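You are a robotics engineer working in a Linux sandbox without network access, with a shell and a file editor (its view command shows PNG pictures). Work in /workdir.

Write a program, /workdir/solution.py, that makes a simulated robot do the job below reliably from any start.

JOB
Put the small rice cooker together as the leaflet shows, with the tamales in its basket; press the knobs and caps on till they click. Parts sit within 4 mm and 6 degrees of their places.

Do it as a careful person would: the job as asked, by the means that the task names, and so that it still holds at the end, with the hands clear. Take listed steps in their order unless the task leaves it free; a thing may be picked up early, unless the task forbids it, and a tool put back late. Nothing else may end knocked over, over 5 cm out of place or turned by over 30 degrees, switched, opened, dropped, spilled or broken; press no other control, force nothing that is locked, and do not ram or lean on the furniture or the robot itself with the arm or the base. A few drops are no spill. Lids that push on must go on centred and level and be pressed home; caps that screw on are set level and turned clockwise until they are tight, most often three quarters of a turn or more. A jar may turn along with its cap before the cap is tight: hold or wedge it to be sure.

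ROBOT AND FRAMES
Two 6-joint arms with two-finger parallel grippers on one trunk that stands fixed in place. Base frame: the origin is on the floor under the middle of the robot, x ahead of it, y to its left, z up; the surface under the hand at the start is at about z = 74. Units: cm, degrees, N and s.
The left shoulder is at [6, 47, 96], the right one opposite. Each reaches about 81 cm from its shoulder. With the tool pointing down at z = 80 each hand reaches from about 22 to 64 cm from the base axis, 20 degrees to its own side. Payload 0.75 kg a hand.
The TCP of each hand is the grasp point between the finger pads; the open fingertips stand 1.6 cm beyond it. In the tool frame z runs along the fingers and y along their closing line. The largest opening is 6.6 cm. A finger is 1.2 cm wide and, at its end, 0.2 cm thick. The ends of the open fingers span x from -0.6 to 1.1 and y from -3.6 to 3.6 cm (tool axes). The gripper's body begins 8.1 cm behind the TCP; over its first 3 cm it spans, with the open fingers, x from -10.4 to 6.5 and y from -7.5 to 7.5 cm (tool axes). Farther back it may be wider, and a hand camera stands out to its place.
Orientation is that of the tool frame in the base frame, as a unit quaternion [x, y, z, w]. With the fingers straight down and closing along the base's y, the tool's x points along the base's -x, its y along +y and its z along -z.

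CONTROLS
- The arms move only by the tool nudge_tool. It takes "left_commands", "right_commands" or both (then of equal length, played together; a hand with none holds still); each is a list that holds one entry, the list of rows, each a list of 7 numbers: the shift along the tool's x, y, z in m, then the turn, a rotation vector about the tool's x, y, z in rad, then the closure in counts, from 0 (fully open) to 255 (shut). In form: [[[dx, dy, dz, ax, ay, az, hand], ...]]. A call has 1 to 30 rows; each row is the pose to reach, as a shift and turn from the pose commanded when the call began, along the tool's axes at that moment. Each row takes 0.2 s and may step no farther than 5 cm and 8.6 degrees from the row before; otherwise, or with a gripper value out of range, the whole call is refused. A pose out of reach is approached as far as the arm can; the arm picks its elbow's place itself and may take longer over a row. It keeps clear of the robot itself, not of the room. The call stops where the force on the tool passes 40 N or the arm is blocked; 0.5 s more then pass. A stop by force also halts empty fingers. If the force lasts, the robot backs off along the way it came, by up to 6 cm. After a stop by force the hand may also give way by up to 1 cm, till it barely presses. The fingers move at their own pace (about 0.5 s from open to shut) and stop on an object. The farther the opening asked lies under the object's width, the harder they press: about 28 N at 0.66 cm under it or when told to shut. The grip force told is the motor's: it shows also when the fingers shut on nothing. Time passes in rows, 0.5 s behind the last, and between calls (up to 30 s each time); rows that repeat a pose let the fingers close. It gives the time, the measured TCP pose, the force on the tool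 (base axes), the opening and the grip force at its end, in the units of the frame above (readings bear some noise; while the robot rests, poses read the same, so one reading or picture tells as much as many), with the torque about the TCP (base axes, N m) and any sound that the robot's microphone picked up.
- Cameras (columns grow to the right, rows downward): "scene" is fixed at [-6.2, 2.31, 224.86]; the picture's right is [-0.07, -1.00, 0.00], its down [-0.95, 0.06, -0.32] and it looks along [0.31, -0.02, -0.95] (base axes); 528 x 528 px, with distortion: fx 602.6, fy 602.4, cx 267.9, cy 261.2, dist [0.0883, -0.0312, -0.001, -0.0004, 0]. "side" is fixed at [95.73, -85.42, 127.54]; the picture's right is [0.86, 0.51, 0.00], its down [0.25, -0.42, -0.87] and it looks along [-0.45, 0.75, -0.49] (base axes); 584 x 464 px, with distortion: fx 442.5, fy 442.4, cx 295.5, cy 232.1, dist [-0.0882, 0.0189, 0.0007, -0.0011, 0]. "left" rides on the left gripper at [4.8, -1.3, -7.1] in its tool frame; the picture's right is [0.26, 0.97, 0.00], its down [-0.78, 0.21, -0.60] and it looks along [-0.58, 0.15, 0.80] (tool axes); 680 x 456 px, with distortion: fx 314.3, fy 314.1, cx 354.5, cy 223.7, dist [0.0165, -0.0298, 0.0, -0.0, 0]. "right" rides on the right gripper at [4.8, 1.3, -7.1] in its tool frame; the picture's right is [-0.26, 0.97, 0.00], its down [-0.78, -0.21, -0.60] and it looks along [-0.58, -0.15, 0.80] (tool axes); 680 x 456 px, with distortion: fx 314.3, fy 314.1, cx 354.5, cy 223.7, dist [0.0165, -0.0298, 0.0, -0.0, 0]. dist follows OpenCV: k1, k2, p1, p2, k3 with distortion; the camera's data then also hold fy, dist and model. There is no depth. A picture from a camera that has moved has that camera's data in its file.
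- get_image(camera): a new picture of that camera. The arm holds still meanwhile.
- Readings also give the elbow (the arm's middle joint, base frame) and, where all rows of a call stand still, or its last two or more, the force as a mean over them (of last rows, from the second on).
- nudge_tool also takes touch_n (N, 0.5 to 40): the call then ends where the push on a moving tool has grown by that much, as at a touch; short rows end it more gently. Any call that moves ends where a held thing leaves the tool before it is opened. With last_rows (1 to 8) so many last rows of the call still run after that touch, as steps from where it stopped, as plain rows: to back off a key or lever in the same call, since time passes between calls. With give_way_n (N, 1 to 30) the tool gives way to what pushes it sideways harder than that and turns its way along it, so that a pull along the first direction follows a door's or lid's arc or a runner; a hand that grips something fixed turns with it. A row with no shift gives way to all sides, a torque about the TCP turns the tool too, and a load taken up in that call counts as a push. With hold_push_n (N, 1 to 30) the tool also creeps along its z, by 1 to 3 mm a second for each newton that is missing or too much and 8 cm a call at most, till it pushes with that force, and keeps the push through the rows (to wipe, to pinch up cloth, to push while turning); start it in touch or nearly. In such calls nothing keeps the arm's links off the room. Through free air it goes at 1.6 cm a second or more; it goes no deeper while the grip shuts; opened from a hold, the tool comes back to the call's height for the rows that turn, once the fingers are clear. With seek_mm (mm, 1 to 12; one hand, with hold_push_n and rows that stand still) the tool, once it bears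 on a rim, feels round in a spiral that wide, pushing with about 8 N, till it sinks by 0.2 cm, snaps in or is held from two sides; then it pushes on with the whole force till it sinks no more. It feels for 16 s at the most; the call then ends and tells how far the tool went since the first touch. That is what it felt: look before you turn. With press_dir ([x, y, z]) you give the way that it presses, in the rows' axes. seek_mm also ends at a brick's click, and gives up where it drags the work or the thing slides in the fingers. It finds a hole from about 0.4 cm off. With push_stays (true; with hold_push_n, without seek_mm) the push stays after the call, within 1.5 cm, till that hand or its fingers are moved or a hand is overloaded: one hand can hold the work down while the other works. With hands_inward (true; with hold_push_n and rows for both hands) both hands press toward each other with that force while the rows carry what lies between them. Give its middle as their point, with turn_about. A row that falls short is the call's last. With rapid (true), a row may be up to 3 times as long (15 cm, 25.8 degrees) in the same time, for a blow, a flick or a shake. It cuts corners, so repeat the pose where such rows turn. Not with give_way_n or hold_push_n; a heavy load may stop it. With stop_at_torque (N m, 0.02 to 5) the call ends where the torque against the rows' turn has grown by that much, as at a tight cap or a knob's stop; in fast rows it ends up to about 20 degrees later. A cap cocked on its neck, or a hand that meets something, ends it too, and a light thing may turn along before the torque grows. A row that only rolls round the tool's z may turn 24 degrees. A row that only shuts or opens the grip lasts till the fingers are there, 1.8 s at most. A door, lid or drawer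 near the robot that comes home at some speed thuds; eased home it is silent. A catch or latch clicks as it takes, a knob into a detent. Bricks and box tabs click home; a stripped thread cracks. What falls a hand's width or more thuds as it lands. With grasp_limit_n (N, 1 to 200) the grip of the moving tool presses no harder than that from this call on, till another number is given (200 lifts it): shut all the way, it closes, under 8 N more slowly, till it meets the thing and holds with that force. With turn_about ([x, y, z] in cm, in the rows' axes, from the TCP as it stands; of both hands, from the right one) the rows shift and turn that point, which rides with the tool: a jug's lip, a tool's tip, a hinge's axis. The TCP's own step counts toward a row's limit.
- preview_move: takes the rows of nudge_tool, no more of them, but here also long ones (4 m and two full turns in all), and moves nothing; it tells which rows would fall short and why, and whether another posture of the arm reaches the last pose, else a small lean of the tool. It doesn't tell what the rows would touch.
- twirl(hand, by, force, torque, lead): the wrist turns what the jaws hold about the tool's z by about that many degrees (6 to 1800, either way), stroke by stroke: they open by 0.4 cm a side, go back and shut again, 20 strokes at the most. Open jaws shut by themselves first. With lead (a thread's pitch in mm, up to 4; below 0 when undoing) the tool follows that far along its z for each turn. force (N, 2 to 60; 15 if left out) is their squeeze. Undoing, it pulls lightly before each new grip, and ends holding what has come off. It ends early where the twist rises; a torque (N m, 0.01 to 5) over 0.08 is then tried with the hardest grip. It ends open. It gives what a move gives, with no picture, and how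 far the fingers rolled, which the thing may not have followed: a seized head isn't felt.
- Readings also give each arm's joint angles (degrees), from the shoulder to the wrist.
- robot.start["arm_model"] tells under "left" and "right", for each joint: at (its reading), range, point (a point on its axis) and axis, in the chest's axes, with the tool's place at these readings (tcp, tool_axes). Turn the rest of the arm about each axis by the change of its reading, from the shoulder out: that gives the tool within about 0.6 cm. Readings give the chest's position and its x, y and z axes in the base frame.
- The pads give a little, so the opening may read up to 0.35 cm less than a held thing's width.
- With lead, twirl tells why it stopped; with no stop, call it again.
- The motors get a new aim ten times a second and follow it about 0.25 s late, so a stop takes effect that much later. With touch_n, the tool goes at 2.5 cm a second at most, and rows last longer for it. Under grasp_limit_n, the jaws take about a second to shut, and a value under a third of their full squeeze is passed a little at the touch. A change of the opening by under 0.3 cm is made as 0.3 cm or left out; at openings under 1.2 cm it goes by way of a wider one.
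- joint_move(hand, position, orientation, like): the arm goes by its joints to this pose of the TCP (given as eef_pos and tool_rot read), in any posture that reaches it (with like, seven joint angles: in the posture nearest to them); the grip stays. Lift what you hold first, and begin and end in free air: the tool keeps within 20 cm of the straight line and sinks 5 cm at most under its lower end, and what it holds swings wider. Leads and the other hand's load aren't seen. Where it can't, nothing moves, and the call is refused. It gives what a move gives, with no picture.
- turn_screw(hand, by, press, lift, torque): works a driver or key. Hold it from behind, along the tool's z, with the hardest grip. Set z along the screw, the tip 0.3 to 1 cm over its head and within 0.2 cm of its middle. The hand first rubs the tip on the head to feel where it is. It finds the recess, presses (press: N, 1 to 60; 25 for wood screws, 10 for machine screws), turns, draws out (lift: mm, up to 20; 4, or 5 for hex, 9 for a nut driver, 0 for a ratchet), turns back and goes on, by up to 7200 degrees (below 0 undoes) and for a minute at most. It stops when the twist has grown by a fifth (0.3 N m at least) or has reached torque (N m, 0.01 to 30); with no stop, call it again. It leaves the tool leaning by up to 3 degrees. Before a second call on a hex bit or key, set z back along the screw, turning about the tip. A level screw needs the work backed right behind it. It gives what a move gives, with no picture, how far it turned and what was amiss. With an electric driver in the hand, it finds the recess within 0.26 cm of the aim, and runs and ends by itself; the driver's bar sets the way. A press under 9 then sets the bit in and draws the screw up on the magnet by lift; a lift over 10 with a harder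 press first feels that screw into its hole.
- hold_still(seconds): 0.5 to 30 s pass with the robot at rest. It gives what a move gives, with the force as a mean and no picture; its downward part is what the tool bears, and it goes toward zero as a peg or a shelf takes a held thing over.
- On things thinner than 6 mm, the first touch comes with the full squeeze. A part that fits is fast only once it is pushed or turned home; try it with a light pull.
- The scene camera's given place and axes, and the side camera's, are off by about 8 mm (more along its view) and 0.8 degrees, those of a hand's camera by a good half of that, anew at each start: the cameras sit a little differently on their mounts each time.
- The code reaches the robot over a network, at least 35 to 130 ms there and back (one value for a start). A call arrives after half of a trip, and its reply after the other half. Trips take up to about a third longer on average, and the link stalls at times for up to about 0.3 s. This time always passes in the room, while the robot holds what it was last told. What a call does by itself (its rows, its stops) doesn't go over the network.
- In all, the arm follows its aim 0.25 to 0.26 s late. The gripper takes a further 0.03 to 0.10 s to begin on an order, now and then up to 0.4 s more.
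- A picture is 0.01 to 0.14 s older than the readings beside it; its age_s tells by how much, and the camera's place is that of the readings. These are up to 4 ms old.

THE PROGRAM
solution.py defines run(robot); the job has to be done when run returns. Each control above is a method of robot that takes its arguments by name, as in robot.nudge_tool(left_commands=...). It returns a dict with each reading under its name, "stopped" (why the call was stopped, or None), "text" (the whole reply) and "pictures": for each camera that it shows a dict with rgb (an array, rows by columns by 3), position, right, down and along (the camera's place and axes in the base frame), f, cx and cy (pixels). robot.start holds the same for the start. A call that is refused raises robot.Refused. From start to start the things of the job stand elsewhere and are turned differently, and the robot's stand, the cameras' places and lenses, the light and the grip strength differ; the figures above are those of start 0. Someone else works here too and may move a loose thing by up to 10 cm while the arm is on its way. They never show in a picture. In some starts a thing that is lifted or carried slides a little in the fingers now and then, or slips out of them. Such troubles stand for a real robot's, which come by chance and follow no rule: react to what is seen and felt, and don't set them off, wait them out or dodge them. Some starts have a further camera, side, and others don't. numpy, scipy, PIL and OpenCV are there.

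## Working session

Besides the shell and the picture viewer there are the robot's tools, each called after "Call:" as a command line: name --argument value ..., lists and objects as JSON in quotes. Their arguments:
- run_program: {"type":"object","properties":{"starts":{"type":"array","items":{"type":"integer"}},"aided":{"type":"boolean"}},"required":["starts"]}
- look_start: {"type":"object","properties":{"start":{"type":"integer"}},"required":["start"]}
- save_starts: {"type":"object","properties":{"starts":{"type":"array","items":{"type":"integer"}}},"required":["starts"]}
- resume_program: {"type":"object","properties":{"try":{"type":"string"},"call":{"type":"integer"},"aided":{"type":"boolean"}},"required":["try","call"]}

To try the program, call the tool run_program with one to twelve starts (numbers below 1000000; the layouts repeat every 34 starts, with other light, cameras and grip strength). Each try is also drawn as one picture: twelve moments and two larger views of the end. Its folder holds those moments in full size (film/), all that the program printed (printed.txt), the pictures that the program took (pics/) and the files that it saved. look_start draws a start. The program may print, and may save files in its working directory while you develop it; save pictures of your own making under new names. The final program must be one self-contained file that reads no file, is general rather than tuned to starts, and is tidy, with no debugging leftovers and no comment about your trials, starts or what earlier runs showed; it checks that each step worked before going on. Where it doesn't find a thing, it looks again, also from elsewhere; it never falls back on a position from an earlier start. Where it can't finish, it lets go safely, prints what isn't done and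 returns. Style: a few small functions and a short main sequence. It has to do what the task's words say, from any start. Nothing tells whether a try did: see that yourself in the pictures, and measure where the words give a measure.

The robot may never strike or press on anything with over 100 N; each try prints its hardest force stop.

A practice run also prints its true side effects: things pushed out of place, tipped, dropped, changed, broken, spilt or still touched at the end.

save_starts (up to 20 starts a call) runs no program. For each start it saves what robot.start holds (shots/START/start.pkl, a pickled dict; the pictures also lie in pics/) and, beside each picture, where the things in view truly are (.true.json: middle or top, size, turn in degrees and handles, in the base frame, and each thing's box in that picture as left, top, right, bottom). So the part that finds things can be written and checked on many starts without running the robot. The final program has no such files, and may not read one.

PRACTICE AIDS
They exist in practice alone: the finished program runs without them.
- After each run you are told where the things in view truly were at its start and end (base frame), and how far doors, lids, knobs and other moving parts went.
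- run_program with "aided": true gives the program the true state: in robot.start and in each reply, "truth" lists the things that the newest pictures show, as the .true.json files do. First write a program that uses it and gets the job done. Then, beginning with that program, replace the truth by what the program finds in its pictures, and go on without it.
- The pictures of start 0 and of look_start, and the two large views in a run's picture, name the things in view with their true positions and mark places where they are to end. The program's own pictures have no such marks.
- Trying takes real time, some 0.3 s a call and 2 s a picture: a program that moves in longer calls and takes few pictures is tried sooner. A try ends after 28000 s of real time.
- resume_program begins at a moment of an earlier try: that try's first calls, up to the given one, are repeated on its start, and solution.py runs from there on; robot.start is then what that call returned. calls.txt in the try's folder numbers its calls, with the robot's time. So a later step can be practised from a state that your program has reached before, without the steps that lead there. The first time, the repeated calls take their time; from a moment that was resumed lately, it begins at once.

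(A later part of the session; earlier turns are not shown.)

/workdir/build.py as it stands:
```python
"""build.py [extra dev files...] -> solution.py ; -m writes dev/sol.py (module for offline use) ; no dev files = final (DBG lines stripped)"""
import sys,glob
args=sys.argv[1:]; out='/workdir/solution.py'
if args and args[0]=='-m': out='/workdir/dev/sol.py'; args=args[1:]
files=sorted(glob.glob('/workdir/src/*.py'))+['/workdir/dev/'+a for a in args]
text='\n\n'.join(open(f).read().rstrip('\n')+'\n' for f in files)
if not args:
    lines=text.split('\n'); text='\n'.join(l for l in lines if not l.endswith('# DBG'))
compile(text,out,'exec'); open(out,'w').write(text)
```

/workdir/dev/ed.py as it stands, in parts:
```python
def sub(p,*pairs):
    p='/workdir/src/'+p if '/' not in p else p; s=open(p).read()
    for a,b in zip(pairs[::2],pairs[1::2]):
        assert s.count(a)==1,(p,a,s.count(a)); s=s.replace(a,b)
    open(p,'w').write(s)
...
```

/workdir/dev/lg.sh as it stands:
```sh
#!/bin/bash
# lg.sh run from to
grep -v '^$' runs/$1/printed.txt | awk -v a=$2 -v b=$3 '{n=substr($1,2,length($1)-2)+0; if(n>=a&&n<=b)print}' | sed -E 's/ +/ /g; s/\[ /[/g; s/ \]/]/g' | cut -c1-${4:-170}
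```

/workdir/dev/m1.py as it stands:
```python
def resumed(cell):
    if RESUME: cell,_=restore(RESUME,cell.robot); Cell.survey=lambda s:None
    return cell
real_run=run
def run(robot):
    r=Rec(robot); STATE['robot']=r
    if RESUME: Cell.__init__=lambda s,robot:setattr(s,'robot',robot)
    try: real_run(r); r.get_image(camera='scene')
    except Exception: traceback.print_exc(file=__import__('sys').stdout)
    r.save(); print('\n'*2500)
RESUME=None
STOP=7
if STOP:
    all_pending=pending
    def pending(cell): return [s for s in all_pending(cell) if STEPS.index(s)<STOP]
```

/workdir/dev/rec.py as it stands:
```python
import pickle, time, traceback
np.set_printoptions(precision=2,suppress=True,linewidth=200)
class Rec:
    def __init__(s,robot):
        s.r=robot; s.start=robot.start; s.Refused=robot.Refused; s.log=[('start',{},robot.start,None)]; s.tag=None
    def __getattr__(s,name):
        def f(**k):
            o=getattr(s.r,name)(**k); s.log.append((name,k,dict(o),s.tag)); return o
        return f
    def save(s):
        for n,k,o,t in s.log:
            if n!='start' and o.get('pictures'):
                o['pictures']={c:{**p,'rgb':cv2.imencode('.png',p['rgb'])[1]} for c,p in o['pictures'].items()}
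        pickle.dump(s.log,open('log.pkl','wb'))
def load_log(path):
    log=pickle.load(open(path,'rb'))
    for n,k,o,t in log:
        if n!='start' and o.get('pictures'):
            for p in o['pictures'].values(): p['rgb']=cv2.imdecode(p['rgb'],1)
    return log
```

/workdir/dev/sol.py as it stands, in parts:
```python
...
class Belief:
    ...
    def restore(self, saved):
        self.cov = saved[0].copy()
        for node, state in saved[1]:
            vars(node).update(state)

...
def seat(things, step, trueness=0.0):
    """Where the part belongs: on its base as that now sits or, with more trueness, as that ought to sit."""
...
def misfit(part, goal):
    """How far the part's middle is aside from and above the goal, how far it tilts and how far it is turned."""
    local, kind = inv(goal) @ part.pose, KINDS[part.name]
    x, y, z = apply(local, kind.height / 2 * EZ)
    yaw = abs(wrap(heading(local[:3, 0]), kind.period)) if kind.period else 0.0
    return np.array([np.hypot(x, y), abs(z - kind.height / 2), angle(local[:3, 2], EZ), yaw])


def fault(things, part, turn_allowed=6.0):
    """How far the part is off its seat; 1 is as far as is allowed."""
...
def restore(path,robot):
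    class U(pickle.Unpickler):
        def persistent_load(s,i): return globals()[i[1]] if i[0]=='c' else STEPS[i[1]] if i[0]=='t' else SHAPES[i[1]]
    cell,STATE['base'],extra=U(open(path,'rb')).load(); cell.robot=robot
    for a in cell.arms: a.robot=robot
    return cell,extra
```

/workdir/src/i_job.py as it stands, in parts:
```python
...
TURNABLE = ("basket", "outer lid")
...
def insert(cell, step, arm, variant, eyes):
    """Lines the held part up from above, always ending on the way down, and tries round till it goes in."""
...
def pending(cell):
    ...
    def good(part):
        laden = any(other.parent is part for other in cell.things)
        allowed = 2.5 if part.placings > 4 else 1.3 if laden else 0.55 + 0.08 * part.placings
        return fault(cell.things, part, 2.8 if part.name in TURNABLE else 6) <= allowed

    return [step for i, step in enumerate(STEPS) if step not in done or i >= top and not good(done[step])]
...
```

```bash
cd /workdir; cat src/g_plan.py; cat dev/dbg.py
```

```text
# ---------------------------------------------------------------- planning

BACK_OFF = 5.0
ROUND = np.arange(0, 360, 10)

# Where the pads can take a part: upright poses with their costs, the width, and how much wider the fingers let go.
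Hold = namedtuple("Hold", "poses costs width room")
Move = namedtuple("Move", "cost arm grasp target final")


def round_hold(height, radius, offsets=(0,)):
    poses = np.vstack([upright((0, 0, height), ROUND) @ frame(offset * EX) for offset in offsets])
    return Hold(poses, 1.5 * np.repeat(np.abs(offsets), len(ROUND)), 2 * radius, 1.6)


def wall_hold(height, radius, thickness):
    poses = np.vstack([upright((0, 0, height), ROUND) @ upright(radius * EX, side) for side in (90, -90)])
    return Hold(poses, np.zeros(len(poses)), thickness, 2.2)


def length_hold(height, middle, width):
    along, lean, yaw = np.array(list(itertools.product(range(-2, 3), range(-14, 15, 7), (0, 180)))).T
    poses = frame(middle * EZ, turn(EX, lean)) @ upright(along[:, None] * EX + (height - middle) * EZ, yaw)
    return Hold(poses, 0.05 * along ** 2 + np.abs(lean) / 9, width, 0.7)


HOLDS = {
    "timer knob": round_hold(1.45, 1.35), "button cap": round_hold(1.38, 1.05), "vent cap": round_hold(1.4, 1.45),
    "lid knob": round_hold(1.4, 1.9), "float valve": round_hold(2.35, 0.79), "drip cup": round_hold(4.35, 2.29),
    "paddle holder": round_hold(5.6, 1.99), "paddle": round_hold(8.0, 0.9, (0, 0.3, -0.3)),
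    "inner lid": round_hold(2.6, 0.8), "outer lid": round_hold(3.55, 1.7), "tamale": length_hold(1.7, 1.14, 2.7),
    "pot": wall_hold(8.5, 7.4, 0.2), "basket": wall_hold(3.7, 8.245, 0.25), "body": wall_hold(9.8, 8.52, 1.4),
}


@functools.cache
def grasps(name):
    """All tool poses, in the part's frame, in which it can be held, and how little each is liked."""
    hold, tilts = HOLDS[name], np.arange(-175, 180, 5)[:, None]
    poses = hold.poses @ frame(rotation=pointing(0, tilts)) @ frame(-PAD)
    return poses.reshape(-1, 4, 4), (np.square((tilts - 20) / 70) + hold.costs).ravel()


def gaps(centres, radii, things, floor=TABLE + 0.4):
    """For stacks of balls: the least distance, up to 3 cm, from the things, the table, the wall and the platform."""
    points, shape = centres.reshape(-1, 3), centres.shape[:-1]
    (x, y, z), radii = points.T, np.broadcast_to(radii, shape).ravel()
    least = np.minimum(np.min([z - floor, 62.5 - y, np.maximum(x - 19.3, z - 83.5)], 0) - radii, 3)
    for thing in things:
        corners, reach = apply(thing.pose, thing.shape.corners), radii[:, None] + 3
        near = np.all((points > corners.min(0) - reach) & (points < corners.max(0) + reach), 1)
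        if near.any():
            least[near] = np.minimum(least[near], thing.shape.distance(apply(inv(thing.pose), points[near])) - radii[near])
    return least.reshape(shape).min(-1)


def strain(q):
    """How awkward joint angles are; infinite where they cannot be reached."""
    spare = np.minimum(q - JOINT_RANGE[0], JOINT_RANGE[1] - q)
    cost = np.sum(np.square((1 - spare / (10, 6, 30, 50, 15, 40)).clip(0)), -1) + np.square((3.4 - q[..., 2] / 7).clip(0))
    return np.where(np.all(spare > 0, -1), cost, np.inf)


def lowest(name, pose):
    return apply(pose, SHAPES[name].corners)[:, 2].min()


def grasp_costs(arm, name, pose, holds, rise, things):
    """For a part at a pose: the cost of each grasp, with room to lift the part and to back off."""
    tools = pose @ holds
    ways = [tools, shifted(tools, rise * EZ), tools @ frame(-2 * EZ), tools @ frame(-BACK_OFF * EZ)]
    cost, least = np.where(tools[:, 2, 2] < -0.2, 0.0, np.inf), np.full(len(tools), 3.0)
    for way in ways:
        ok = np.isfinite(cost)
        cost[ok] = np.maximum(cost[ok], strain(arm.solve(way[ok])))
    floor = min(lowest(name, pose), TABLE + 0.4)
    for way, part in zip(ways, (pose, shifted(pose, rise * EZ), pose, pose)):
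        ok = np.isfinite(cost) & (least > 0.1)
        if ok.any():
            centres, radii = arm.balls(arm.solve(way[ok]), HOLDS[name].width + HOLDS[name].room)
            radii -= 0.2 * (radii < 0.3)
            least[ok] = np.minimum(least[ok], gaps(centres, radii, [*things, Thing(name, part)], floor))
    return np.where(least > 0.1, cost + (6 if name == "tamale" else 2) * np.square((1 - least / 0.7).clip(0)), np.inf)


def first_costs(arms, part, lift, things):
    """For each arm the cost of taking the part up in each grasp; grasps like those that failed cost more."""
    holds, dislike = grasps(part.name)
    return [dislike + grasp_costs(arm, part.name, part.pose, holds, lift, things)
            + sum(1.5 * np.exp(-np.square(angle(holds[:, :3, 2], move.grasp[:3, 2]) / 25))
                  for move in part.failures if move.arm is arm) for arm in arms]


def best_move(arms, name, holds, first, targets, rise, things):
    """The cheapest way to one of the (pose, cost) targets, given each arm's cost for taking up each grasp."""
    best = Move(np.inf, None, None, None, True)
    for (target, extra), (arm, costs) in itertools.product(sorted(targets, key=lambda t: t[1]), zip(arms, first)):
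        ok = np.flatnonzero(costs + extra < best.cost)
        if len(ok):
            total = costs[ok] + extra + grasp_costs(arm, name, target, holds[ok], rise, things)
            if total.min() < best.cost:
                best = Move(total.min(), arm, holds[ok[total.argmin()]], target, True)
    return best


def plan(arms, part, lift, targets, rise, things, rests):
    """The next move for a part: straight to a target or, where that is awkward, to a rest on the table."""
    (holds, dislike), name = grasps(part.name), part.name
    first = first_costs(arms, part, lift, things)
    best = best_move(arms, name, holds, first, targets, rise, things)
    if best.cost < 3.0 + min(extra for _, extra in targets) or np.isinf(first).all():
        return best
    last = [dislike + np.min([extra + grasp_costs(arm, name, target, holds, rise, things) for target, extra in targets], 0)
            for arm in arms]
    for count, rest in enumerate(rests):
        onward = best_move(arms, name, holds, last, [(rest, 2.0)], 2, things).cost
        if onward < best.cost:
            move = best_move(arms, name, holds, first, [(rest, onward)], 2, things)
            best = move._replace(final=False) if move.cost < best.cost else best
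        if best.cost < 2.5 + np.min(first) + np.min(last) + 0.01 * count:
            break
    return best


def route(arm, goal, clearance):
    """Joint angles by which the arm gets to those of the goal clear of everything, or None."""
    ends = np.array([arm.q, goal])
    poses, room, stops = arm.pose_at(ends), clearance(ends), ends

    def spare(q):
        """The clearances at these joint angles, leaving out where it is as tight as at a nearby end of the way."""
        away, free = np.linalg.norm(arm.pose_at(q)[:, None, :3, 3] - poses[:, :3, 3], axis=2), clearance(q)
        return np.where(free > (room - 0.2 + 0.15 * away).min(1), 3, free)

    @functools.cache
    def margin(i, j):
        count = int(np.abs(stops[i] - stops[j]) @ [1, 1, 0.8, 0.3, 0.4, 0.2] / 1.2) + 2
        return spare(np.linspace(stops[i], stops[j], count)).min()

    for pose in poses:
        inward = unit((arm.shoulder[:3, 3] - pose[:3, 3]) * [1, 1, 0])
        shifts = np.array(list(itertools.product((3, 7, 12, 18, 25), (0, 5, 12), (0, -8, 8))))
        q = arm.solve(shifted(pose, shifts @ [EZ, inward, np.cross(EZ, inward)]))
        stops = np.vstack([stops, q[np.isfinite(strain(q))]])
    for least in (1.8, 1.0, 0.3):
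        usable = spare(stops) > least
        lengths = np.where(usable & usable[:, None], np.linalg.norm(stops - stops[:, None], axis=2) + 8, np.inf)
        while (onto := dijkstra(lengths, indices=1, return_predecessors=True)[1])[0] >= 0:
            way = [0]
            while way[-1] != 1:
                way.append(onto[way[-1]])
            tight = next((leg for leg in zip(way, way[1:]) if margin(*sorted(leg)) <= least), None)
            if tight is None:
                return stops[way[1:]]
            lengths[tight, tight[::-1]] = np.inf
NAMES={'small cooker body':'body','small inner pot':'pot','steamer basket':'basket','rice paddle':'paddle'}
STATE={'robot':None,'n':0,'truth':[]}
def note(*a):
    r=STATE['robot']; print('[%d]'%(len(r.log)-1+STATE.get('base',0) if r else 0),*a)
def dbg_draw(view,things,focus):
    im=view.rgb[:,:,::-1].copy(); im[view.free==0]=im[view.free==0]//4*3+np.uint8([40,0,0])
    for t in things:
        _,px,n,w=view.outline(t,things)
        for p,ww in zip(px,w): cv2.circle(im,tuple(np.int32(p*16)),12,(255,0,255) if t is focus else (0,255,255),-1,cv2.LINE_AA,4)
    return im[::-1,::-1]
def true_of(thing):
    L=STATE['robot'].log; c=apply(thing.pose,(0,0,KINDS[thing.name].height/2 if thing.name!='inner lid' else 2.6))
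    for n,k,o,t in L[::-1]:
        m=[x for x in o.get('truth') or [] if NAMES.get(x['name'],x['name'])==thing.name]
        if m:
            x=min(m,key=lambda x:np.linalg.norm(c-x['centre'])); p=np.array(x['centre'])
            if thing.name=='body': p=p+turn(EZ,x['yaw'])@[.15,2.7,0]
            return p,c,x
    return None,c,None
def check(tag,cell,part,share,views,step=None):
    p,c,x=true_of(part); s=''
    if step:
        L=inv(seat(cell.things,step))@part.pose; _,_,t,y=misfit(part,seat(cell.things,step)); s+=' off %s t%.1f y%.1f'%(L[:3,3],t,y)
    if p is not None and (views or tag=='final'):
        ref=cell.named(step.base if step else 'body')[0]; pb,cb,xb=true_of(ref)
        if pb is not None: s+=' | err %s T%.0f'%(((c-cb)-(p-pb))@cell.named('body')[0].pose[:3,:3],x['tilt'])+(' dy%.0f'%wrap(heading(part.pose[:3,0])-x['yaw']-heading(cell.named('body')[0].pose[:3,0])+true_of(cell.named('body')[0])[2]['yaw'],180) if KINDS[part.name].period else '')+(' z%.1f'%(x['foot_top_z'][0]-xb['foot_top_z'][0]) if step else '')
    if part.parent and not isinstance(part.parent,Thing):
        w=twist_between(frame(PAD),part.parent.local); s+=' hand %s %s'%(w[:3],np.degrees(w[3:]).round(1))
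    note(tag,part.name,'%.2f'%share+('/%.2f'%tint(views,part,cell.things) if views else ''),s)
    if views:
        STATE['n']=len(STATE['robot'].log)-1+STATE.get('base',0)
        cv2.imwrite('d%03d_%s.jpg'%(STATE['n'],tag),np.hstack([dbg_draw(v,cell.things,part) for v in views if v.rgb.shape[0]==456]))
def checkpoint(cell,extra=None):
    name=str(len(cell.robot.log)-1+STATE.get('base',0)); r=cell.robot; cell.robot=None; keep=[a.reply for a in cell.arms]
    for a in cell.arms: a.robot=None; a.reply={k:v for k,v in a.reply.items() if k!='pictures'}
    import io
    class P(pickle.Pickler):
        def persistent_id(s,o):
            if isinstance(o,type) and o.__name__ in('Cell','Arm','Joints','Node','Thing','Belief'): return ('c',o.__name__)
            if isinstance(o,Step): return ('t',STEPS.index(o))
            if isinstance(o,type) and o.__name__=='Move': return ('c','Move')
            if isinstance(o,Shape): return ('s',[k for k,v in SHAPES.items() if v is o][0])
    with open('ck_%s.pkl'%name,'wb') as f: P(f).dump((cell,len(r.log)-1+STATE.get('base',0),extra))
    cell.robot=r
    for a in cell.arms: a.robot=r
    note('checkpoint',name,'t=%.0f'%max(a.reply['t'] for a in cell.arms))
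def restore(path,robot):
    class U(pickle.Unpickler):
        def persistent_load(s,i): return globals()[i[1]] if i[0]=='c' else STEPS[i[1]] if i[0]=='t' else SHAPES[i[1]]
    cell,STATE['base'],extra=U(open(path,'rb')).load(); cell.robot=robot
    for a in cell.arms: a.robot=robot
    return cell,extra
```

```bash
cd /workdir; python build.py -m rec.py dbg.py; cd dev; cat > q1.py <<'E'
import sys; from sol import *
import sol
class R: pass
for run,cks in (('023_start104',(406,432,457,483,563)),('023_start95',None)):
    import glob,re
    cks=cks or sorted(int(re.findall(r'ck_(\d+)',f)[0]) for f in glob.glob('/workdir/runs/%s/ck_*'%run))[-7:]
    for c in cks:
        cell,_=restore('/workdir/runs/%s/ck_%d.pkl'%(run,c),None)
        for p in cell.things:
            if p.name in('outer lid',) and p.parent: print(run,c,p.name,[misfit(p,seat(cell.things,p.step,t)).round(2) for t in (0,.9)],round(fault(cell.things,p,2.8),2),p.placings)
E
OMP_NUM_THREADS=1 python q1.py
```

```text
023_start104 406 outer lid [array([0.05, 0.01, 0.19, 0.65]), array([0.17, 0.01, 0.19, 0.65])] 0.42 1
023_start104 432 outer lid [array([0.07, 0.  , 0.27, 0.92]), array([0.18, 0.  , 0.27, 0.92])] 0.44 1
023_start104 457 outer lid [array([0.06, 0.  , 0.18, 2.82]), array([0.16, 0.  , 0.18, 2.82])] 1.01 1
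023_start104 483 outer lid [array([0.06, 0.01, 0.17, 3.14]), array([0.17, 0.01, 0.17, 3.14])] 1.12 1
023_start104 563 outer lid [array([0.04, 0.  , 0.05, 3.1 ]), array([0.13, 0.  , 0.05, 3.1 ])] 1.11 1
023_start95 442 outer lid [array([0.03, 0.01, 0.31, 2.2 ]), array([0.17, 0.01, 0.31, 2.2 ])] 0.78 1
023_start95 469 outer lid [array([0.04, 0.01, 0.29, 3.05]), array([0.16, 0.01, 0.29, 3.05])] 1.09 1
023_start95 495 outer lid [array([0.07, 0.01, 0.28, 3.16]), array([0.19, 0.01, 0.28, 3.16])] 1.13 1
023_start95 520 outer lid [array([0.1 , 0.  , 0.2 , 2.82]), array([0.2 , 0.  , 0.2 , 2.82])] 1.01 1
023_start95 537 outer lid [array([0.1 , 0.  , 0.22, 2.82]), array([0.2 , 0.  , 0.22, 2.82])] 1.01 1
023_start95 559 outer lid [array([0.1 , 0.02, 0.22, 2.63]), array([0.18, 0.02, 0.22, 2.63])] 0.94 1
023_start95 592 outer lid [array([0.09, 0.  , 0.21, 2.54]), array([0.2 , 0.  , 0.21, 2.54])] 0.91 1
```

```bash
cd /workdir; cat dev/ed.py; python - <<'E'
import sys; sys.path.insert(0,'dev')
from ed import *
sub('i_job.py','''        allowed = 2.5 if part.placings > 4 else 1.3 if laden else 0.55 + 0.08 * part.placings
        return fault(cell.things, part, 2.8 if part.name in TURNABLE else 6) <= allowed
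''','''        allowed = 0.55 + 0.08 * part.placings + laden * (0.25 if part.name == "outer lid" else 0.7)
        return fault(cell.things, part, 2.8 if part.name in TURNABLE else 6) <= (2.5 if part.placings > 4 else allowed)
''') if 0 else None
E
```

```text
def sub(p,*pairs):
    p='/workdir/src/'+p if '/' not in p else p; s=open(p).read()
    for a,b in zip(pairs[::2],pairs[1::2]):
        assert s.count(a)==1,(p,a,s.count(a)); s=s.replace(a,b)
    open(p,'w').write(s)
def between(p,a,b,new):
    """replaces from the start of a up to the start of b"""
    p='/workdir/src/'+p if '/' not in p else p; s=open(p).read(); i=s.index(a); j=s.index(b,i) if b else len(s)
    open(p,'w').write(s[:i]+new+s[j:])
```

```bash
cd /workdir; python - <<'E'
import sys; sys.path.insert(0,'dev')
from ed import *
sub('i_job.py','''        allowed = 2.5 if part.placings > 4 else 1.3 if laden else 0.55 + 0.08 * part.placings
        return fault(cell.things, part, 2.8 if part.name in TURNABLE else 6) <= allowed
''','''        allowed = 0.55 + 0.08 * part.placings + laden * (0.25 if part.name == "outer lid" else 0.7)
        return fault(cell.things, part, 2.8 if part.name in TURNABLE else 6) <= (2.5 if part.placings > 4 else allowed)
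''')
sub('/workdir/dev/m1.py','RESUME=None',"RESUME='/workdir/runs/023_start104/ck_457.pkl'",'STOP=7','STOP=12')
E
python build.py rec.py dbg.py m1.py
```

```text
(no output)
```

Call:
resume_program --try "023_start104" --call 457 --aided true

```text
start 104: the program ran to its end; ended at 830 s after 60 calls; force stops 0; side effects: none; picture: runs/025_start104/film.png
truly, at the start (base frame, cm): small cooker body middle [37.5, 2.2, 79.7], turned 2.0 degrees; small inner pot middle [50.4, 27.0, 79.1], turned -90.0 degrees; steamer basket middle [50.2, -21.2, 76.9], turned -90.0 degrees; tamale middle [28.1, 23.5, 75.5], turned -90.0 degrees; tamale middle [33.2, 23.5, 75.5], turned -90.0 degrees; tamale middle [38.3, 23.5, 75.5], turned -90.0 degrees; inner lid middle [31.7, -41.3, 77.0], turned 88.0 degrees; outer lid middle [35.0, 40.4, 76.4], turned -90.0 degrees; float valve middle [59.4, 56.9, 75.3], turned -89.0 degrees; drip cup middle [47.2, -34.1, 76.8], turned 176.0 degrees; paddle holder middle [55.1, 3.0, 77.0], turned -108.0 degrees; rice paddle middle [45.2, -51.5, 82.5], turned 27.0 degrees; lid knob middle [57.2, 41.9, 75.5], turned 52.0 degrees; vent cap middle [27.6, -23.9, 75.2], turned 117.0 degrees; timer knob middle [36.9, -22.7, 75.3], turned -118.0 degrees; button cap middle [50.1, 38.8, 75.2], turned -49.0 degrees
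truly, at the end (base frame, cm): small cooker body middle [40.6, 4.6, 79.7], turned -40.0 degrees; small inner pot middle [42.4, 6.4, 82.7], turned -150.0 degrees; steamer basket middle [42.4, 6.5, 89.1], turned -40.0 degrees; tamale middle [42.4, 6.5, 89.0], turned 139.0 degrees; tamale middle [45.1, 9.7, 89.0], turned -40.0 degrees; tamale middle [39.8, 3.3, 89.0], turned 140.0 degrees; inner lid middle [42.3, 6.4, 93.5], turned -152.0 degrees; outer lid middle [42.4, 6.4, 93.1], turned -41.0 degrees; float valve middle [38.2, 9.9, 93.6], turned 71.0 degrees; drip cup middle [47.2, -34.1, 76.8], turned 176.0 degrees; paddle holder middle [55.1, 3.0, 77.0], turned -108.0 degrees; rice paddle middle [45.2, -51.5, 82.5], turned 27.0 degrees; lid knob middle [42.3, 6.4, 96.2], turned 12.0 degrees; vent cap middle [46.5, 2.8, 94.4], turned 61.0 degrees; timer knob middle [32.2, -1.6, 78.9], turned -98.0 degrees; button cap middle [36.2, -4.9, 78.8], turned 11.0 degrees
```

```bash
cd /workdir; dev/lg.sh 025_start104 457 520 170; cd dev;  OMP_NUM_THREADS=1 python score.py 025 104 "outer lid,vent cap,inner lid,basket"
```

```text
[457] checkpoint 457 t=744
[457] plan outer lid left 0.07 True engaged tilt 10.0 lean 0.0 -0.0 0.2 roll 0.0
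[462] pick outer lid 0.62/0.69 | err [0.04 -0.07 -0.84] T0 dy1
[465] pick outer lid 0.60/0.45 | err [0.04 -0.06 -0.84] T0 dy1
[466] grip 3.28 33.5 [-0.07 -0.22 -0.03] [2.5, -2.3, 7.4]
[468] held outer lid 0.58/0.36 | err [-0.01 -0.02 -0.83] T0 dy1 hand [-0.02 0.01 0.02] [-0. -0.1 -0.]
[472] cooker body 0.65 300
[472] cooker inner lid 0.48 63
[472] held outer lid 0.62/0.52 | err [-0. -0.02 -0.81] T0 dy1 hand [-0.02 -0.01 0.02] [-0.2 -0.1 -0.4]
[472] over outer lid 0.00/0.52 off [0.01 -0.07 0.04] t0.2 y2.0 | err [0.01 -0.08 -0.76] T0 dy1 z0.2 hand [-0.02 -0.01 0.02] [-0.2 -0.1 -0.4]
[476] cooker body 0.64 301
[476] cooker inner lid 0.47 62
[476] held outer lid 0.59/0.51 | err [0.01 -0.05 -0.87] T0 dy1 hand [-0.05 -0.01 0.03] [-0.3 0.2 -0.6]
[476] over outer lid 0.00/0.51 off [0.15 0.02 -0.02] t0.4 y0.4 | err [0.07 -0.04 -0.82] T0 dy1 z0.1 hand [-0.05 -0.01 0.03] [-0.3 0.2 -0.6]
[482] cooker body 0.66 300
[482] cooker inner lid 0.37 60
[482] placed outer lid 0.69/0.57 off [0.13 0.03 0.01] t0.1 y0.9 | err [0.05 -0.04 -0.79] T0 dy2 z0.2
[482] final outer lid 0.32 off [0.13 -0. -0.] t0.1 y0.7 | err [0.05 -0.07 -0.8] T0 dy2 z0.2
[482] checkpoint 482 t=778
[482] plan lid knob left 0.0 True tilt 20.0 lean 0.0 -0.0 -0.0 roll 0.0
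[487] pick lid knob 0.58/0.76 | err [-0.32 -0.12 -0.05] T0
[489] pick lid knob 0.63/0.72 | err [-0.33 -0.13 -0.04] T0
[490] grip 3.6 33.4 [-0.08 0. -0.03] [-7.6, 0.3, 3.5]
[492] held lid knob 0.55/0.77 | err [-0.33 -0.15 0.] T1 hand [-0.04 0. -0.01] [0. 0. -0.]
[495] cooker outer lid 0.6 85
[495] cooker inner lid 0.41 52
[495] held lid knob 0.60/0.61 | err [-0.08 -0.02 0.04] T0 hand [-0.05 0. -0.02] [0. 0.3 -0.]
[495] over lid knob 0.00/0.61 off [-0.2 0.14 3.68] t0.7 y0.0 | err [-0.05 -0.03 0.08] T0 z7.8 hand [-0.05 0. -0.02] [0. 0.3 -0.]
[497] cooker outer lid 0.57 76
[497] cooker inner lid 0.24 27
[497] held lid knob 0.59/0.61 | err [-0.04 -0.02 0.05] T1 hand [-0.05 0. -0.03] [0. 0.6 -0.]
[497] over lid knob 0.00/0.61 off [-0.02 -0.01 2.3] t0.2 y0.0 | err [-0.01 -0.03 0.1] T1 z6.4 hand [-0.05 0. -0.03] [0. 0.6 -0.]
[500] peck [-0.06 -0.15 0.29] of 0.9000000000000142 F 2.5 [2.5, -1.2, 4.3]
[501] down lid knob 0.00 off [0.08 -0.12 0.17] t0.2 y0.0 hand [-0.05 0. -0.03] [0. 0.6 -0.]
[502] push 8 [0.02 -0.16 0.13] [0.5, -3.4, 15.5]
[503] heard snap
[503] push 15 [0. -0.12 0.03] [2.6, -5.1, 22.5]
[507] cooker outer lid 0.62 61
[507] placed lid knob 0.67/0.53 off [0.04 -0. 0.] t0.1 y0.0 | err [0.04 -0.01 0.] T0 z4.2
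[507] final lid knob 0.00 off [0.04 -0. -0.] t0.2 y0.0 | err [0.04 -0.01 -0.] T0 z4.2
[507] checkpoint 507 t=816
0 baet(-0.1 0.1 -0.0|0 T0) inid(0.0 0.0 0.0|0 T0) ouid(-0.1 0.0 -0.0|-4 T0) veap(0.0 0.0 0.0|0 T0)
9 baet(-0.1 0.1 -0.0|0 T0) inid(-0.1 -0.2 0.0|0 T0) ouid(0.0 0.0 -0.0|-4 T0) veap(0.0 0.0 0.0|0 T0)
10 baet(-0.1 0.1 -0.0|0 T0) inid(-0.1 -0.2 0.0|0 T0) ouid(0.0 0.0 -0.0|-3 T0) veap(-0.1 0.0 0.0|0 T0)
16 baet(-0.1 0.1 -0.0|0 T0) inid(-0.1 -0.1 0.0|0 T0) ouid(0.0 0.0 0.3|-2 T1) veap(-0.0 0.1 -0.0|0 T1)
17 baet(0.0 0.0 -0.0|0 T0) inid(-0.1 -0.1 0.0|0 T0) ouid(0.1 0.1 -0.0|-1 T0) veap(0.0 0.0 0.0|0 T0)
43 baet(-0.1 0.1 -0.0|0 T0) inid(-0.0 -0.1 0.0|0 T0) ouid(0.1 0.1 -0.0|-1 T0) veap(-0.0 -0.0 0.0|0 T0)
104  12 
```

```bash
cd /workdir; python - <<'E'
import sys; sys.path.insert(0,'dev')
from ed import *
sub('/workdir/dev/m1.py',"RESUME='/workdir/runs/023_start104/ck_457.pkl'",'RESUME=None','STOP=12','STOP=0')
E
python build.py rec.py dbg.py m1.py
```

```text
(no output)
```

Call:
run_program --starts '[204,205,207,208,209,210,211,212]' --aided true

```text
start 204: the program ran to its end; ended at 880 s after 523 calls; force stops 0; side effects: none; picture: runs/026_start204/film.png
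truly, at the start (base frame, cm): small cooker body middle [49.1, -0.1, 79.7], turned -90.0 degrees; small inner pot middle [55.4, 22.0, 79.1], turned -90.0 degrees; steamer basket middle [60.3, -22.9, 76.9], turned 95.0 degrees; tamale middle [30.8, 21.5, 75.5], turned -170.0 degrees; tamale middle [53.5, 47.6, 75.4], turned 60.0 degrees; tamale middle [42.1, 26.2, 75.5], turned -180.0 degrees; inner lid middle [36.1, -39.0, 77.0], turned 38.0 degrees; outer lid middle [35.6, 39.6, 76.3], turned 6.0 degrees; float valve middle [64.6, 36.8, 75.3], turned -113.0 degrees; drip cup middle [31.8, -23.1, 76.8], turned 86.0 degrees; paddle holder middle [41.4, -22.2, 77.4], turned -91.0 degrees; rice paddle middle [62.3, -42.9, 82.9], turned -174.0 degrees; lid knob middle [52.7, 37.7, 75.5], turned -125.0 degrees; vent cap middle [57.2, -55.7, 74.8], turned 122.0 degrees; timer knob middle [32.4, 4.4, 74.9], turned 115.0 degrees; button cap middle [60.4, 32.3, 75.2], turned -88.0 degrees
truly, at the end (base frame, cm): small cooker body middle [49.1, -0.1, 79.7], turned -90.0 degrees; small inner pot middle [51.8, -0.2, 82.7], turned -179.0 degrees; steamer basket middle [51.6, -0.2, 89.1], turned 91.0 degrees; tamale middle [51.7, -0.2, 89.0], turned -90.0 degrees; tamale middle [47.5, -0.3, 89.0], turned -89.0 degrees; tamale middle [55.8, -0.1, 89.0], turned 90.0 degrees; inner lid middle [51.5, -0.3, 93.5], turned 130.0 degrees; outer lid middle [51.6, -0.2, 93.1], turned -89.0 degrees; float valve middle [51.4, 5.2, 93.6], turned 177.0 degrees; drip cup middle [43.5, 9.1, 81.6], turned -36.0 degrees; paddle holder middle [43.2, -9.4, 80.9], turned 180.0 degrees; rice paddle middle [43.2, -9.4, 86.9], turned 139.0 degrees; lid knob middle [51.5, -0.3, 96.2], turned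 146.0 degrees; vent cap middle [51.7, -5.7, 94.4], turned 65.0 degrees; timer knob middle [38.9, 2.4, 78.9], turned 25.0 degrees; button cap middle [38.9, -2.8, 78.8], turned -47.0 degrees

start 205: the program ran to its end; ended at 853 s after 554 calls; force stops 0; side effects: none; picture: runs/026_start205/film.png
truly, at the start (base frame, cm): small cooker body middle [47.4, -1.9, 79.7], turned -90.0 degrees; small inner pot middle [55.4, 22.0, 79.1], turned -90.0 degrees; steamer basket middle [55.2, -26.2, 76.9], turned -90.0 degrees; tamale middle [30.7, 13.7, 75.5], turned 179.0 degrees; tamale middle [38.2, 18.5, 75.5], turned -90.0 degrees; tamale middle [43.3, 18.5, 75.5], turned -90.0 degrees; inner lid middle [35.5, -40.8, 77.0], turned 167.0 degrees; outer lid middle [37.1, 35.9, 76.4], turned -177.0 degrees; float valve middle [49.0, 11.8, 75.3], turned -90.0 degrees; drip cup middle [52.5, -40.3, 76.8], turned 113.0 degrees; paddle holder middle [30.1, -9.2, 77.0], turned -63.0 degrees; rice paddle middle [66.7, -40.3, 82.5], turned -9.0 degrees; lid knob middle [50.2, 44.0, 75.5], turned 83.0 degrees; vent cap middle [61.9, -51.0, 74.8], turned 99.0 degrees; timer knob middle [37.3, -26.7, 75.3], turned -95.0 degrees; button cap middle [62.3, 53.5, 74.8], turned -91.0 degrees
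truly, at the end (base frame, cm): small cooker body middle [47.4, -1.9, 79.7], turned -90.0 degrees; small inner pot middle [49.9, -2.0, 82.7], turned -169.0 degrees; steamer basket middle [49.8, -2.1, 89.1], turned -90.0 degrees; tamale middle [50.0, -2.0, 89.0], turned -89.0 degrees; tamale middle [45.8, -2.1, 89.0], turned -90.0 degrees; tamale middle [54.3, -2.1, 89.0], turned -90.0 degrees; inner lid middle [49.9, -2.1, 93.5], turned -112.0 degrees; outer lid middle [49.9, -2.0, 93.1], turned -89.0 degrees; float valve middle [49.9, 3.5, 93.6], turned -20.0 degrees; drip cup middle [41.7, 7.3, 81.6], turned 173.0 degrees; paddle holder middle [41.7, -11.5, 80.9], turned -150.0 degrees; rice paddle middle [41.7, -11.6, 86.9], turned 138.0 degrees; lid knob middle [49.9, -2.1, 96.2], turned 74.0 degrees; vent cap middle [50.0, -7.5, 94.4], turned 60.0 degrees; timer knob middle [37.2, 0.5, 78.9], turned 175.0 degrees; button cap middle [37.2, -4.7, 78.8], turned 155.0 degrees

start 207: the program ran to its end; ended at 1053 s after 677 calls; force stops 0; side effects: none; picture: runs/026_start207/film.png
truly, at the start (base frame, cm): small cooker body middle [52.9, 3.3, 79.7], turned -89.0 degrees; small inner pot middle [61.6, 26.6, 79.1], turned -86.0 degrees; steamer basket middle [60.2, -21.2, 76.9], turned -90.0 degrees; tamale middle [39.6, 21.6, 75.5], turned -86.0 degrees; tamale middle [44.7, 21.9, 75.5], turned -86.0 degrees; tamale middle [49.7, 22.3, 75.5], turned -86.0 degrees; inner lid middle [43.0, -43.3, 77.0], turned 160.0 degrees; outer lid middle [45.3, 38.9, 76.4], turned -86.0 degrees; float valve middle [42.1, 55.5, 75.3], turned 54.0 degrees; drip cup middle [37.5, -18.5, 76.8], turned -136.0 degrees; paddle holder middle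 [45.8, -17.5, 77.4], turned -90.0 degrees; rice paddle middle [76.2, -40.1, 82.5], turned 160.0 degrees; lid knob middle [61.6, 43.8, 75.5], turned 89.0 degrees; vent cap middle [63.3, -48.7, 74.8], turned -131.0 degrees; timer knob middle [36.2, -5.7, 74.9], turned 125.0 degrees; button cap middle [68.7, 38.4, 75.2], turned 32.0 degrees
truly, at the end (base frame, cm): small cooker body middle [52.9, 3.3, 79.7], turned -89.0 degrees; small inner pot middle [55.5, 3.2, 82.7], turned -176.0 degrees; steamer basket middle [55.4, 3.1, 89.1], turned -89.0 degrees; tamale middle [55.4, 3.3, 89.0], turned -89.0 degrees; tamale middle [59.6, 3.0, 89.0], turned -89.0 degrees; tamale middle [51.3, 3.2, 89.0], turned -89.0 degrees; inner lid middle [55.4, 3.0, 93.5], turned -78.0 degrees; outer lid middle [55.4, 3.1, 93.1], turned -89.0 degrees; float valve middle [55.3, 8.6, 93.6], turned -55.0 degrees; drip cup middle [47.2, 12.3, 81.6], turned -155.0 degrees; paddle holder middle [47.4, -6.3, 80.9], turned -179.0 degrees; rice paddle middle [47.4, -6.3, 86.9], turned 138.0 degrees; lid knob middle [55.4, 3.0, 96.2], turned 81.0 degrees; vent cap middle [55.5, -2.4, 94.4], turned -159.0 degrees; timer knob middle [42.7, 5.6, 78.9], turned 96.0 degrees; button cap middle [42.8, 0.4, 78.8], turned 43.0 degrees

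start 208: the program ran to its end; ended at 1554 s after 744 calls; force stops 0; side effects: none; picture: runs/026_start208/film.png
truly, at the start (base frame, cm): small cooker body middle [57.4, 4.3, 79.7], turned -91.0 degrees; small inner pot middle [65.4, 27.0, 79.1], turned -90.0 degrees; steamer basket middle [67.9, -25.4, 76.9], turned -93.0 degrees; tamale middle [43.1, 23.5, 75.5], turned -90.0 degrees; tamale middle [48.2, 23.5, 75.5], turned -90.0 degrees; tamale middle [53.3, 23.5, 75.5], turned -90.0 degrees; inner lid middle [46.9, -41.2, 77.0], turned 172.0 degrees; outer lid middle [50.0, 40.4, 76.4], turned -90.0 degrees; float valve middle [59.0, 56.5, 75.3], turned 179.0 degrees; drip cup middle [38.8, -21.6, 76.4], turned -138.0 degrees; paddle holder middle [40.8, 0.0, 77.0], turned -166.0 degrees; rice paddle middle [67.7, -46.8, 82.9], turned 54.0 degrees; lid knob middle [68.9, 54.5, 75.1], turned 43.0 degrees; vent cap middle [74.7, -39.5, 75.2], turned 137.0 degrees; timer knob middle [40.1, -6.2, 74.9], turned 74.0 degrees; button cap middle [39.5, 15.5, 74.8], turned 12.0 degrees
truly, at the end (base frame, cm): small cooker body middle [53.9, 8.2, 79.7], turned -90.0 degrees; small inner pot middle [56.5, 8.1, 82.7], turned -172.0 degrees; steamer basket middle [56.3, 8.1, 89.1], turned -89.0 degrees; tamale middle [52.4, 8.1, 89.0], turned -90.0 degrees; tamale middle [60.6, 8.2, 89.0], turned -89.0 degrees; tamale middle [56.5, 8.3, 89.0], turned -89.0 degrees; inner lid middle [56.3, 8.2, 93.5], turned -37.0 degrees; outer lid middle [56.4, 8.2, 93.1], turned -88.0 degrees; float valve middle [56.2, 13.7, 93.6], turned 22.0 degrees; drip cup middle [38.8, -21.6, 76.4], turned -138.0 degrees; paddle holder middle [48.2,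 -1.3, 80.9], turned 144.0 degrees; rice paddle middle [58.2, -43.5, 82.9], turned -1.0 degrees; lid knob middle [56.3, 8.2, 96.2], turned -47.0 degrees; vent cap middle [56.6, 2.7, 94.4], turned -162.0 degrees; timer knob middle [43.7, 10.5, 78.9], turned -173.0 degrees; button cap middle [43.8, 5.3, 78.8], turned -27.0 degrees

start 209: the program ran to its end; ended at 766 s after 483 calls; force stops 0; side effects: none; picture: runs/026_start209/film.png
truly, at the start (base frame, cm): small cooker body middle [46.8, -1.7, 79.7], turned -92.0 degrees; small inner pot middle [56.6, 20.9, 79.1], turned -92.0 degrees; steamer basket middle [56.6, -26.4, 76.9], turned -84.0 degrees; tamale middle [29.5, 18.1, 75.1], turned -90.0 degrees; tamale middle [38.3, 28.1, 75.5], turned 126.0 degrees; tamale middle [44.4, 17.9, 75.5], turned -92.0 degrees; inner lid middle [39.9, -48.0, 77.0], turned -163.0 degrees; outer lid middle [41.9, 42.8, 76.4], turned -95.0 degrees; float valve middle [55.6, 49.3, 75.3], turned -33.0 degrees; drip cup middle [29.0, -31.6, 76.4], turned 38.0 degrees; paddle holder middle [66.3, -12.2, 77.0], turned 171.0 degrees; rice paddle middle [39.8, -29.9, 82.9], turned 126.0 degrees; lid knob middle [63.6, 32.2, 75.5], turned -158.0 degrees; vent cap middle [71.5, -40.0, 74.8], turned -16.0 degrees; timer knob middle [31.0, 1.1, 74.9], turned -84.0 degrees; button cap middle [60.2, 54.2, 74.8], turned -151.0 degrees
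truly, at the end (base frame, cm): small cooker body middle [46.8, -1.7, 79.7], turned -92.0 degrees; small inner pot middle [49.5, -1.8, 82.7], turned 176.0 degrees; steamer basket middle [49.4, -1.8, 89.1], turned -92.0 degrees; tamale middle [53.7, -1.9, 89.0], turned -92.0 degrees; tamale middle [49.4, -1.9, 89.0], turned 89.0 degrees; inner lid middle [49.3, -1.8, 93.5], turned 169.0 degrees; outer lid middle [49.3, -1.8, 93.1], turned -91.0 degrees; float valve middle [49.4, 3.7, 93.6], turned -124.0 degrees; drip cup middle [41.2, 7.6, 81.6], turned -92.0 degrees; paddle holder middle [40.8, -10.9, 80.9], turned 130.0 degrees; rice paddle middle [40.7, -10.9, 86.9], turned 136.0 degrees; lid knob middle [49.3, -1.8, 96.2], turned 112.0 degrees; vent cap middle [49.2, -7.3, 94.4], turned -26.0 degrees; timer knob middle [36.7, 1.0, 78.9], turned -175.0 degrees; button cap middle [36.5, -4.2, 78.8], turned 119.0 degrees; pot mat middle [48.9, 28.2, 74.7], turned -92.0 degrees

start 210: the program ran to its end; ended at 1074 s after 672 calls; force stops 0; side effects: none; picture: runs/026_start210/film.png
truly, at the start (base frame, cm): small cooker body middle [51.2, 4.1, 79.7], turned 93.0 degrees; small inner pot middle [55.4, 27.0, 79.1], turned -90.0 degrees; steamer basket middle [62.2, -21.3, 76.9], turned -96.0 degrees; tamale middle [33.1, 23.5, 75.5], turned -90.0 degrees; tamale middle [32.6, 12.5, 75.1], turned 72.0 degrees; tamale middle [43.3, 23.5, 75.5], turned -90.0 degrees; inner lid middle [36.3, -35.8, 77.0], turned 57.0 degrees; outer lid middle [40.0, 40.4, 76.4], turned -90.0 degrees; float valve middle [62.3, 55.4, 75.3], turned 113.0 degrees; drip cup middle [29.3, -13.7, 76.6], turned -71.0 degrees; paddle holder middle [42.7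, -18.9, 77.4], turned 158.0 degrees; rice paddle middle [69.8, -48.4, 82.5], turned -120.0 degrees; lid knob middle [63.7, 40.7, 75.5], turned 162.0 degrees; vent cap middle [56.0, -46.1, 74.8], turned 64.0 degrees; timer knob middle [48.6, -16.1, 75.3], turned 3.0 degrees; button cap middle [43.2, 53.1, 74.8], turned -35.0 degrees
truly, at the end (base frame, cm): small cooker body middle [45.6, 4.7, 79.7], turned -30.0 degrees; small inner pot middle [47.1, 7.0, 82.7], turned -117.0 degrees; steamer basket middle [47.2, 7.0, 89.1], turned -30.0 degrees; tamale middle [45.0, 3.4, 89.0], turned -30.0 degrees; tamale middle [47.0, 7.0, 89.0], turned 151.0 degrees; inner lid middle [47.1, 7.0, 93.5], turned 8.0 degrees; outer lid middle [47.1, 7.1, 93.1], turned -31.0 degrees; float valve middle [42.3, 9.9, 93.6], turned 103.0 degrees; drip cup middle [34.7, 4.2, 81.6], turned -31.0 degrees; paddle holder middle [51.0, -5.0, 80.9], turned 128.0 degrees; rice paddle middle [51.0, -5.1, 86.9], turned 18.0 degrees; lid knob middle [47.1, 7.0, 96.2], turned 133.0 degrees; vent cap middle [51.8, 4.3, 94.4], turned 53.0 degrees; timer knob middle [38.4, -3.0, 78.9], turned -126.0 degrees; button cap middle [42.9, -5.5, 78.8], turned -104.0 degrees; lid mat middle [47.4, -28.0, 75.9], turned -90.0 degrees

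start 211: the program ran to its end; ended at 897 s after 581 calls; force stops 0; side effects: none; picture: runs/026_start211/film.png
truly, at the start (base frame, cm): small cooker body middle [45.3, -3.4, 79.7], turned 1.0 degrees; small inner pot middle [55.4, 22.0, 79.1], turned -90.0 degrees; steamer basket middle [55.2, -26.2, 76.9], turned -90.0 degrees; tamale middle [30.7, 17.5, 75.5], turned 20.0 degrees; tamale middle [38.2, 18.5, 75.5], turned -90.0 degrees; tamale middle [43.3, 18.5, 75.5], turned -90.0 degrees; inner lid middle [38.5, -48.3, 77.0], turned -103.0 degrees; outer lid middle [40.0, 35.4, 76.4], turned -90.0 degrees; float valve middle [62.6, 0.9, 75.3], turned 132.0 degrees; drip cup middle [29.1, -28.1, 76.4], turned -150.0 degrees; paddle holder middle [29.6, 4.8, 77.0], turned -108.0 degrees; rice paddle middle [69.3, -22.9, 82.5], turned -163.0 degrees; lid knob middle [59.4, 51.3, 75.1], turned -21.0 degrees; vent cap middle [60.3, -6.1, 74.8], turned 105.0 degrees; timer knob middle [38.2, -30.0, 75.3], turned 74.0 degrees; button cap middle [39.2, 52.7, 74.8], turned -110.0 degrees
truly, at the end (base frame, cm): small cooker body middle [42.1, -3.2, 79.7], turned -80.0 degrees; small inner pot middle [44.9, -2.9, 82.7], turned -168.0 degrees; steamer basket middle [44.8, -2.8, 89.1], turned -81.0 degrees; tamale middle [40.5, -3.5, 89.0], turned 99.0 degrees; tamale middle [44.7, -2.8, 89.0], turned -81.0 degrees; inner lid middle [44.7, -2.7, 93.5], turned -163.0 degrees; outer lid middle [44.7, -2.7, 93.1], turned -83.0 degrees; float valve middle [44.0, 2.8, 93.6], turned 110.0 degrees; drip cup middle [35.0, 4.8, 81.6], turned -130.0 degrees; paddle holder middle [38.1, -13.5, 80.9], turned -125.0 degrees; rice paddle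 middle [38.0, -13.5, 86.9], turned 148.0 degrees; lid knob middle [44.7, -2.7, 96.2], turned -150.0 degrees; vent cap middle [45.4, -8.1, 94.4], turned 35.0 degrees; timer knob middle [31.6, -2.6, 78.9], turned -6.0 degrees; button cap middle [32.6, -7.7, 78.8], turned 117.0 degrees; pot mat middle [47.4, 29.0, 74.7], turned -90.0 degrees

start 212: the program ran to its end; ended at 939 s after 612 calls; force stops 0; side effects: none; picture: runs/026_start212/film.png
truly, at the start (base frame, cm): small cooker body middle [48.0, -1.3, 79.7], turned -92.0 degrees; small inner pot middle [56.7, 27.0, 79.1], turned -85.0 degrees; steamer basket middle [54.9, -25.3, 76.9], turned -88.0 degrees; tamale middle [34.3, 29.3, 75.5], turned -75.0 degrees; tamale middle [39.9, 21.9, 75.5], turned -85.0 degrees; tamale middle [44.9, 22.4, 75.5], turned -85.0 degrees; inner lid middle [39.7, -39.3, 77.0], turned -88.0 degrees; outer lid middle [41.2, 45.9, 76.4], turned 94.0 degrees; float valve middle [40.9, 31.7, 75.7], turned -33.0 degrees; drip cup middle [54.0, -39.2, 76.8], turned 14.0 degrees; paddle holder middle [30.7, 4.8, 77.0], turned 178.0 degrees; rice paddle middle [63.2, -42.8, 82.9], turned 85.0 degrees; lid knob middle [63.0, 44.9, 75.5], turned -133.0 degrees; vent cap middle [55.3, -55.6, 74.8], turned 178.0 degrees; timer knob middle [32.0, -11.0, 74.9], turned 170.0 degrees; button cap middle [34.2, 19.7, 75.2], turned 49.0 degrees
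truly, at the end (base frame, cm): small cooker body middle [47.8, -1.2, 79.7], turned -94.0 degrees; small inner pot middle [50.4, -1.4, 82.7], turned 179.0 degrees; steamer basket middle [50.2, -1.4, 89.1], turned -94.0 degrees; tamale middle [54.5, -1.5, 88.9], turned 87.0 degrees; tamale middle [46.0, -1.1, 88.9], turned -93.0 degrees; tamale middle [50.2, -1.4, 88.9], turned -93.0 degrees; inner lid middle [50.2, -1.3, 93.5], turned -101.0 degrees; outer lid middle [50.2, -1.3, 93.1], turned -95.0 degrees; float valve middle [50.6, 4.3, 93.5], turned -127.0 degrees; drip cup middle [42.7, 8.2, 81.6], turned 22.0 degrees; paddle holder middle [41.6, -10.3, 80.9], turned 85.0 degrees; rice paddle middle [41.6, -10.3, 86.9], turned 134.0 degrees; lid knob middle [50.2, -1.3, 96.2], turned 134.0 degrees; vent cap middle [49.7, -6.7, 94.4], turned 96.0 degrees; timer knob middle [37.8, 2.0, 78.9], turned 77.0 degrees; button cap middle [37.4, -3.2, 78.8], turned -45.0 degrees
```

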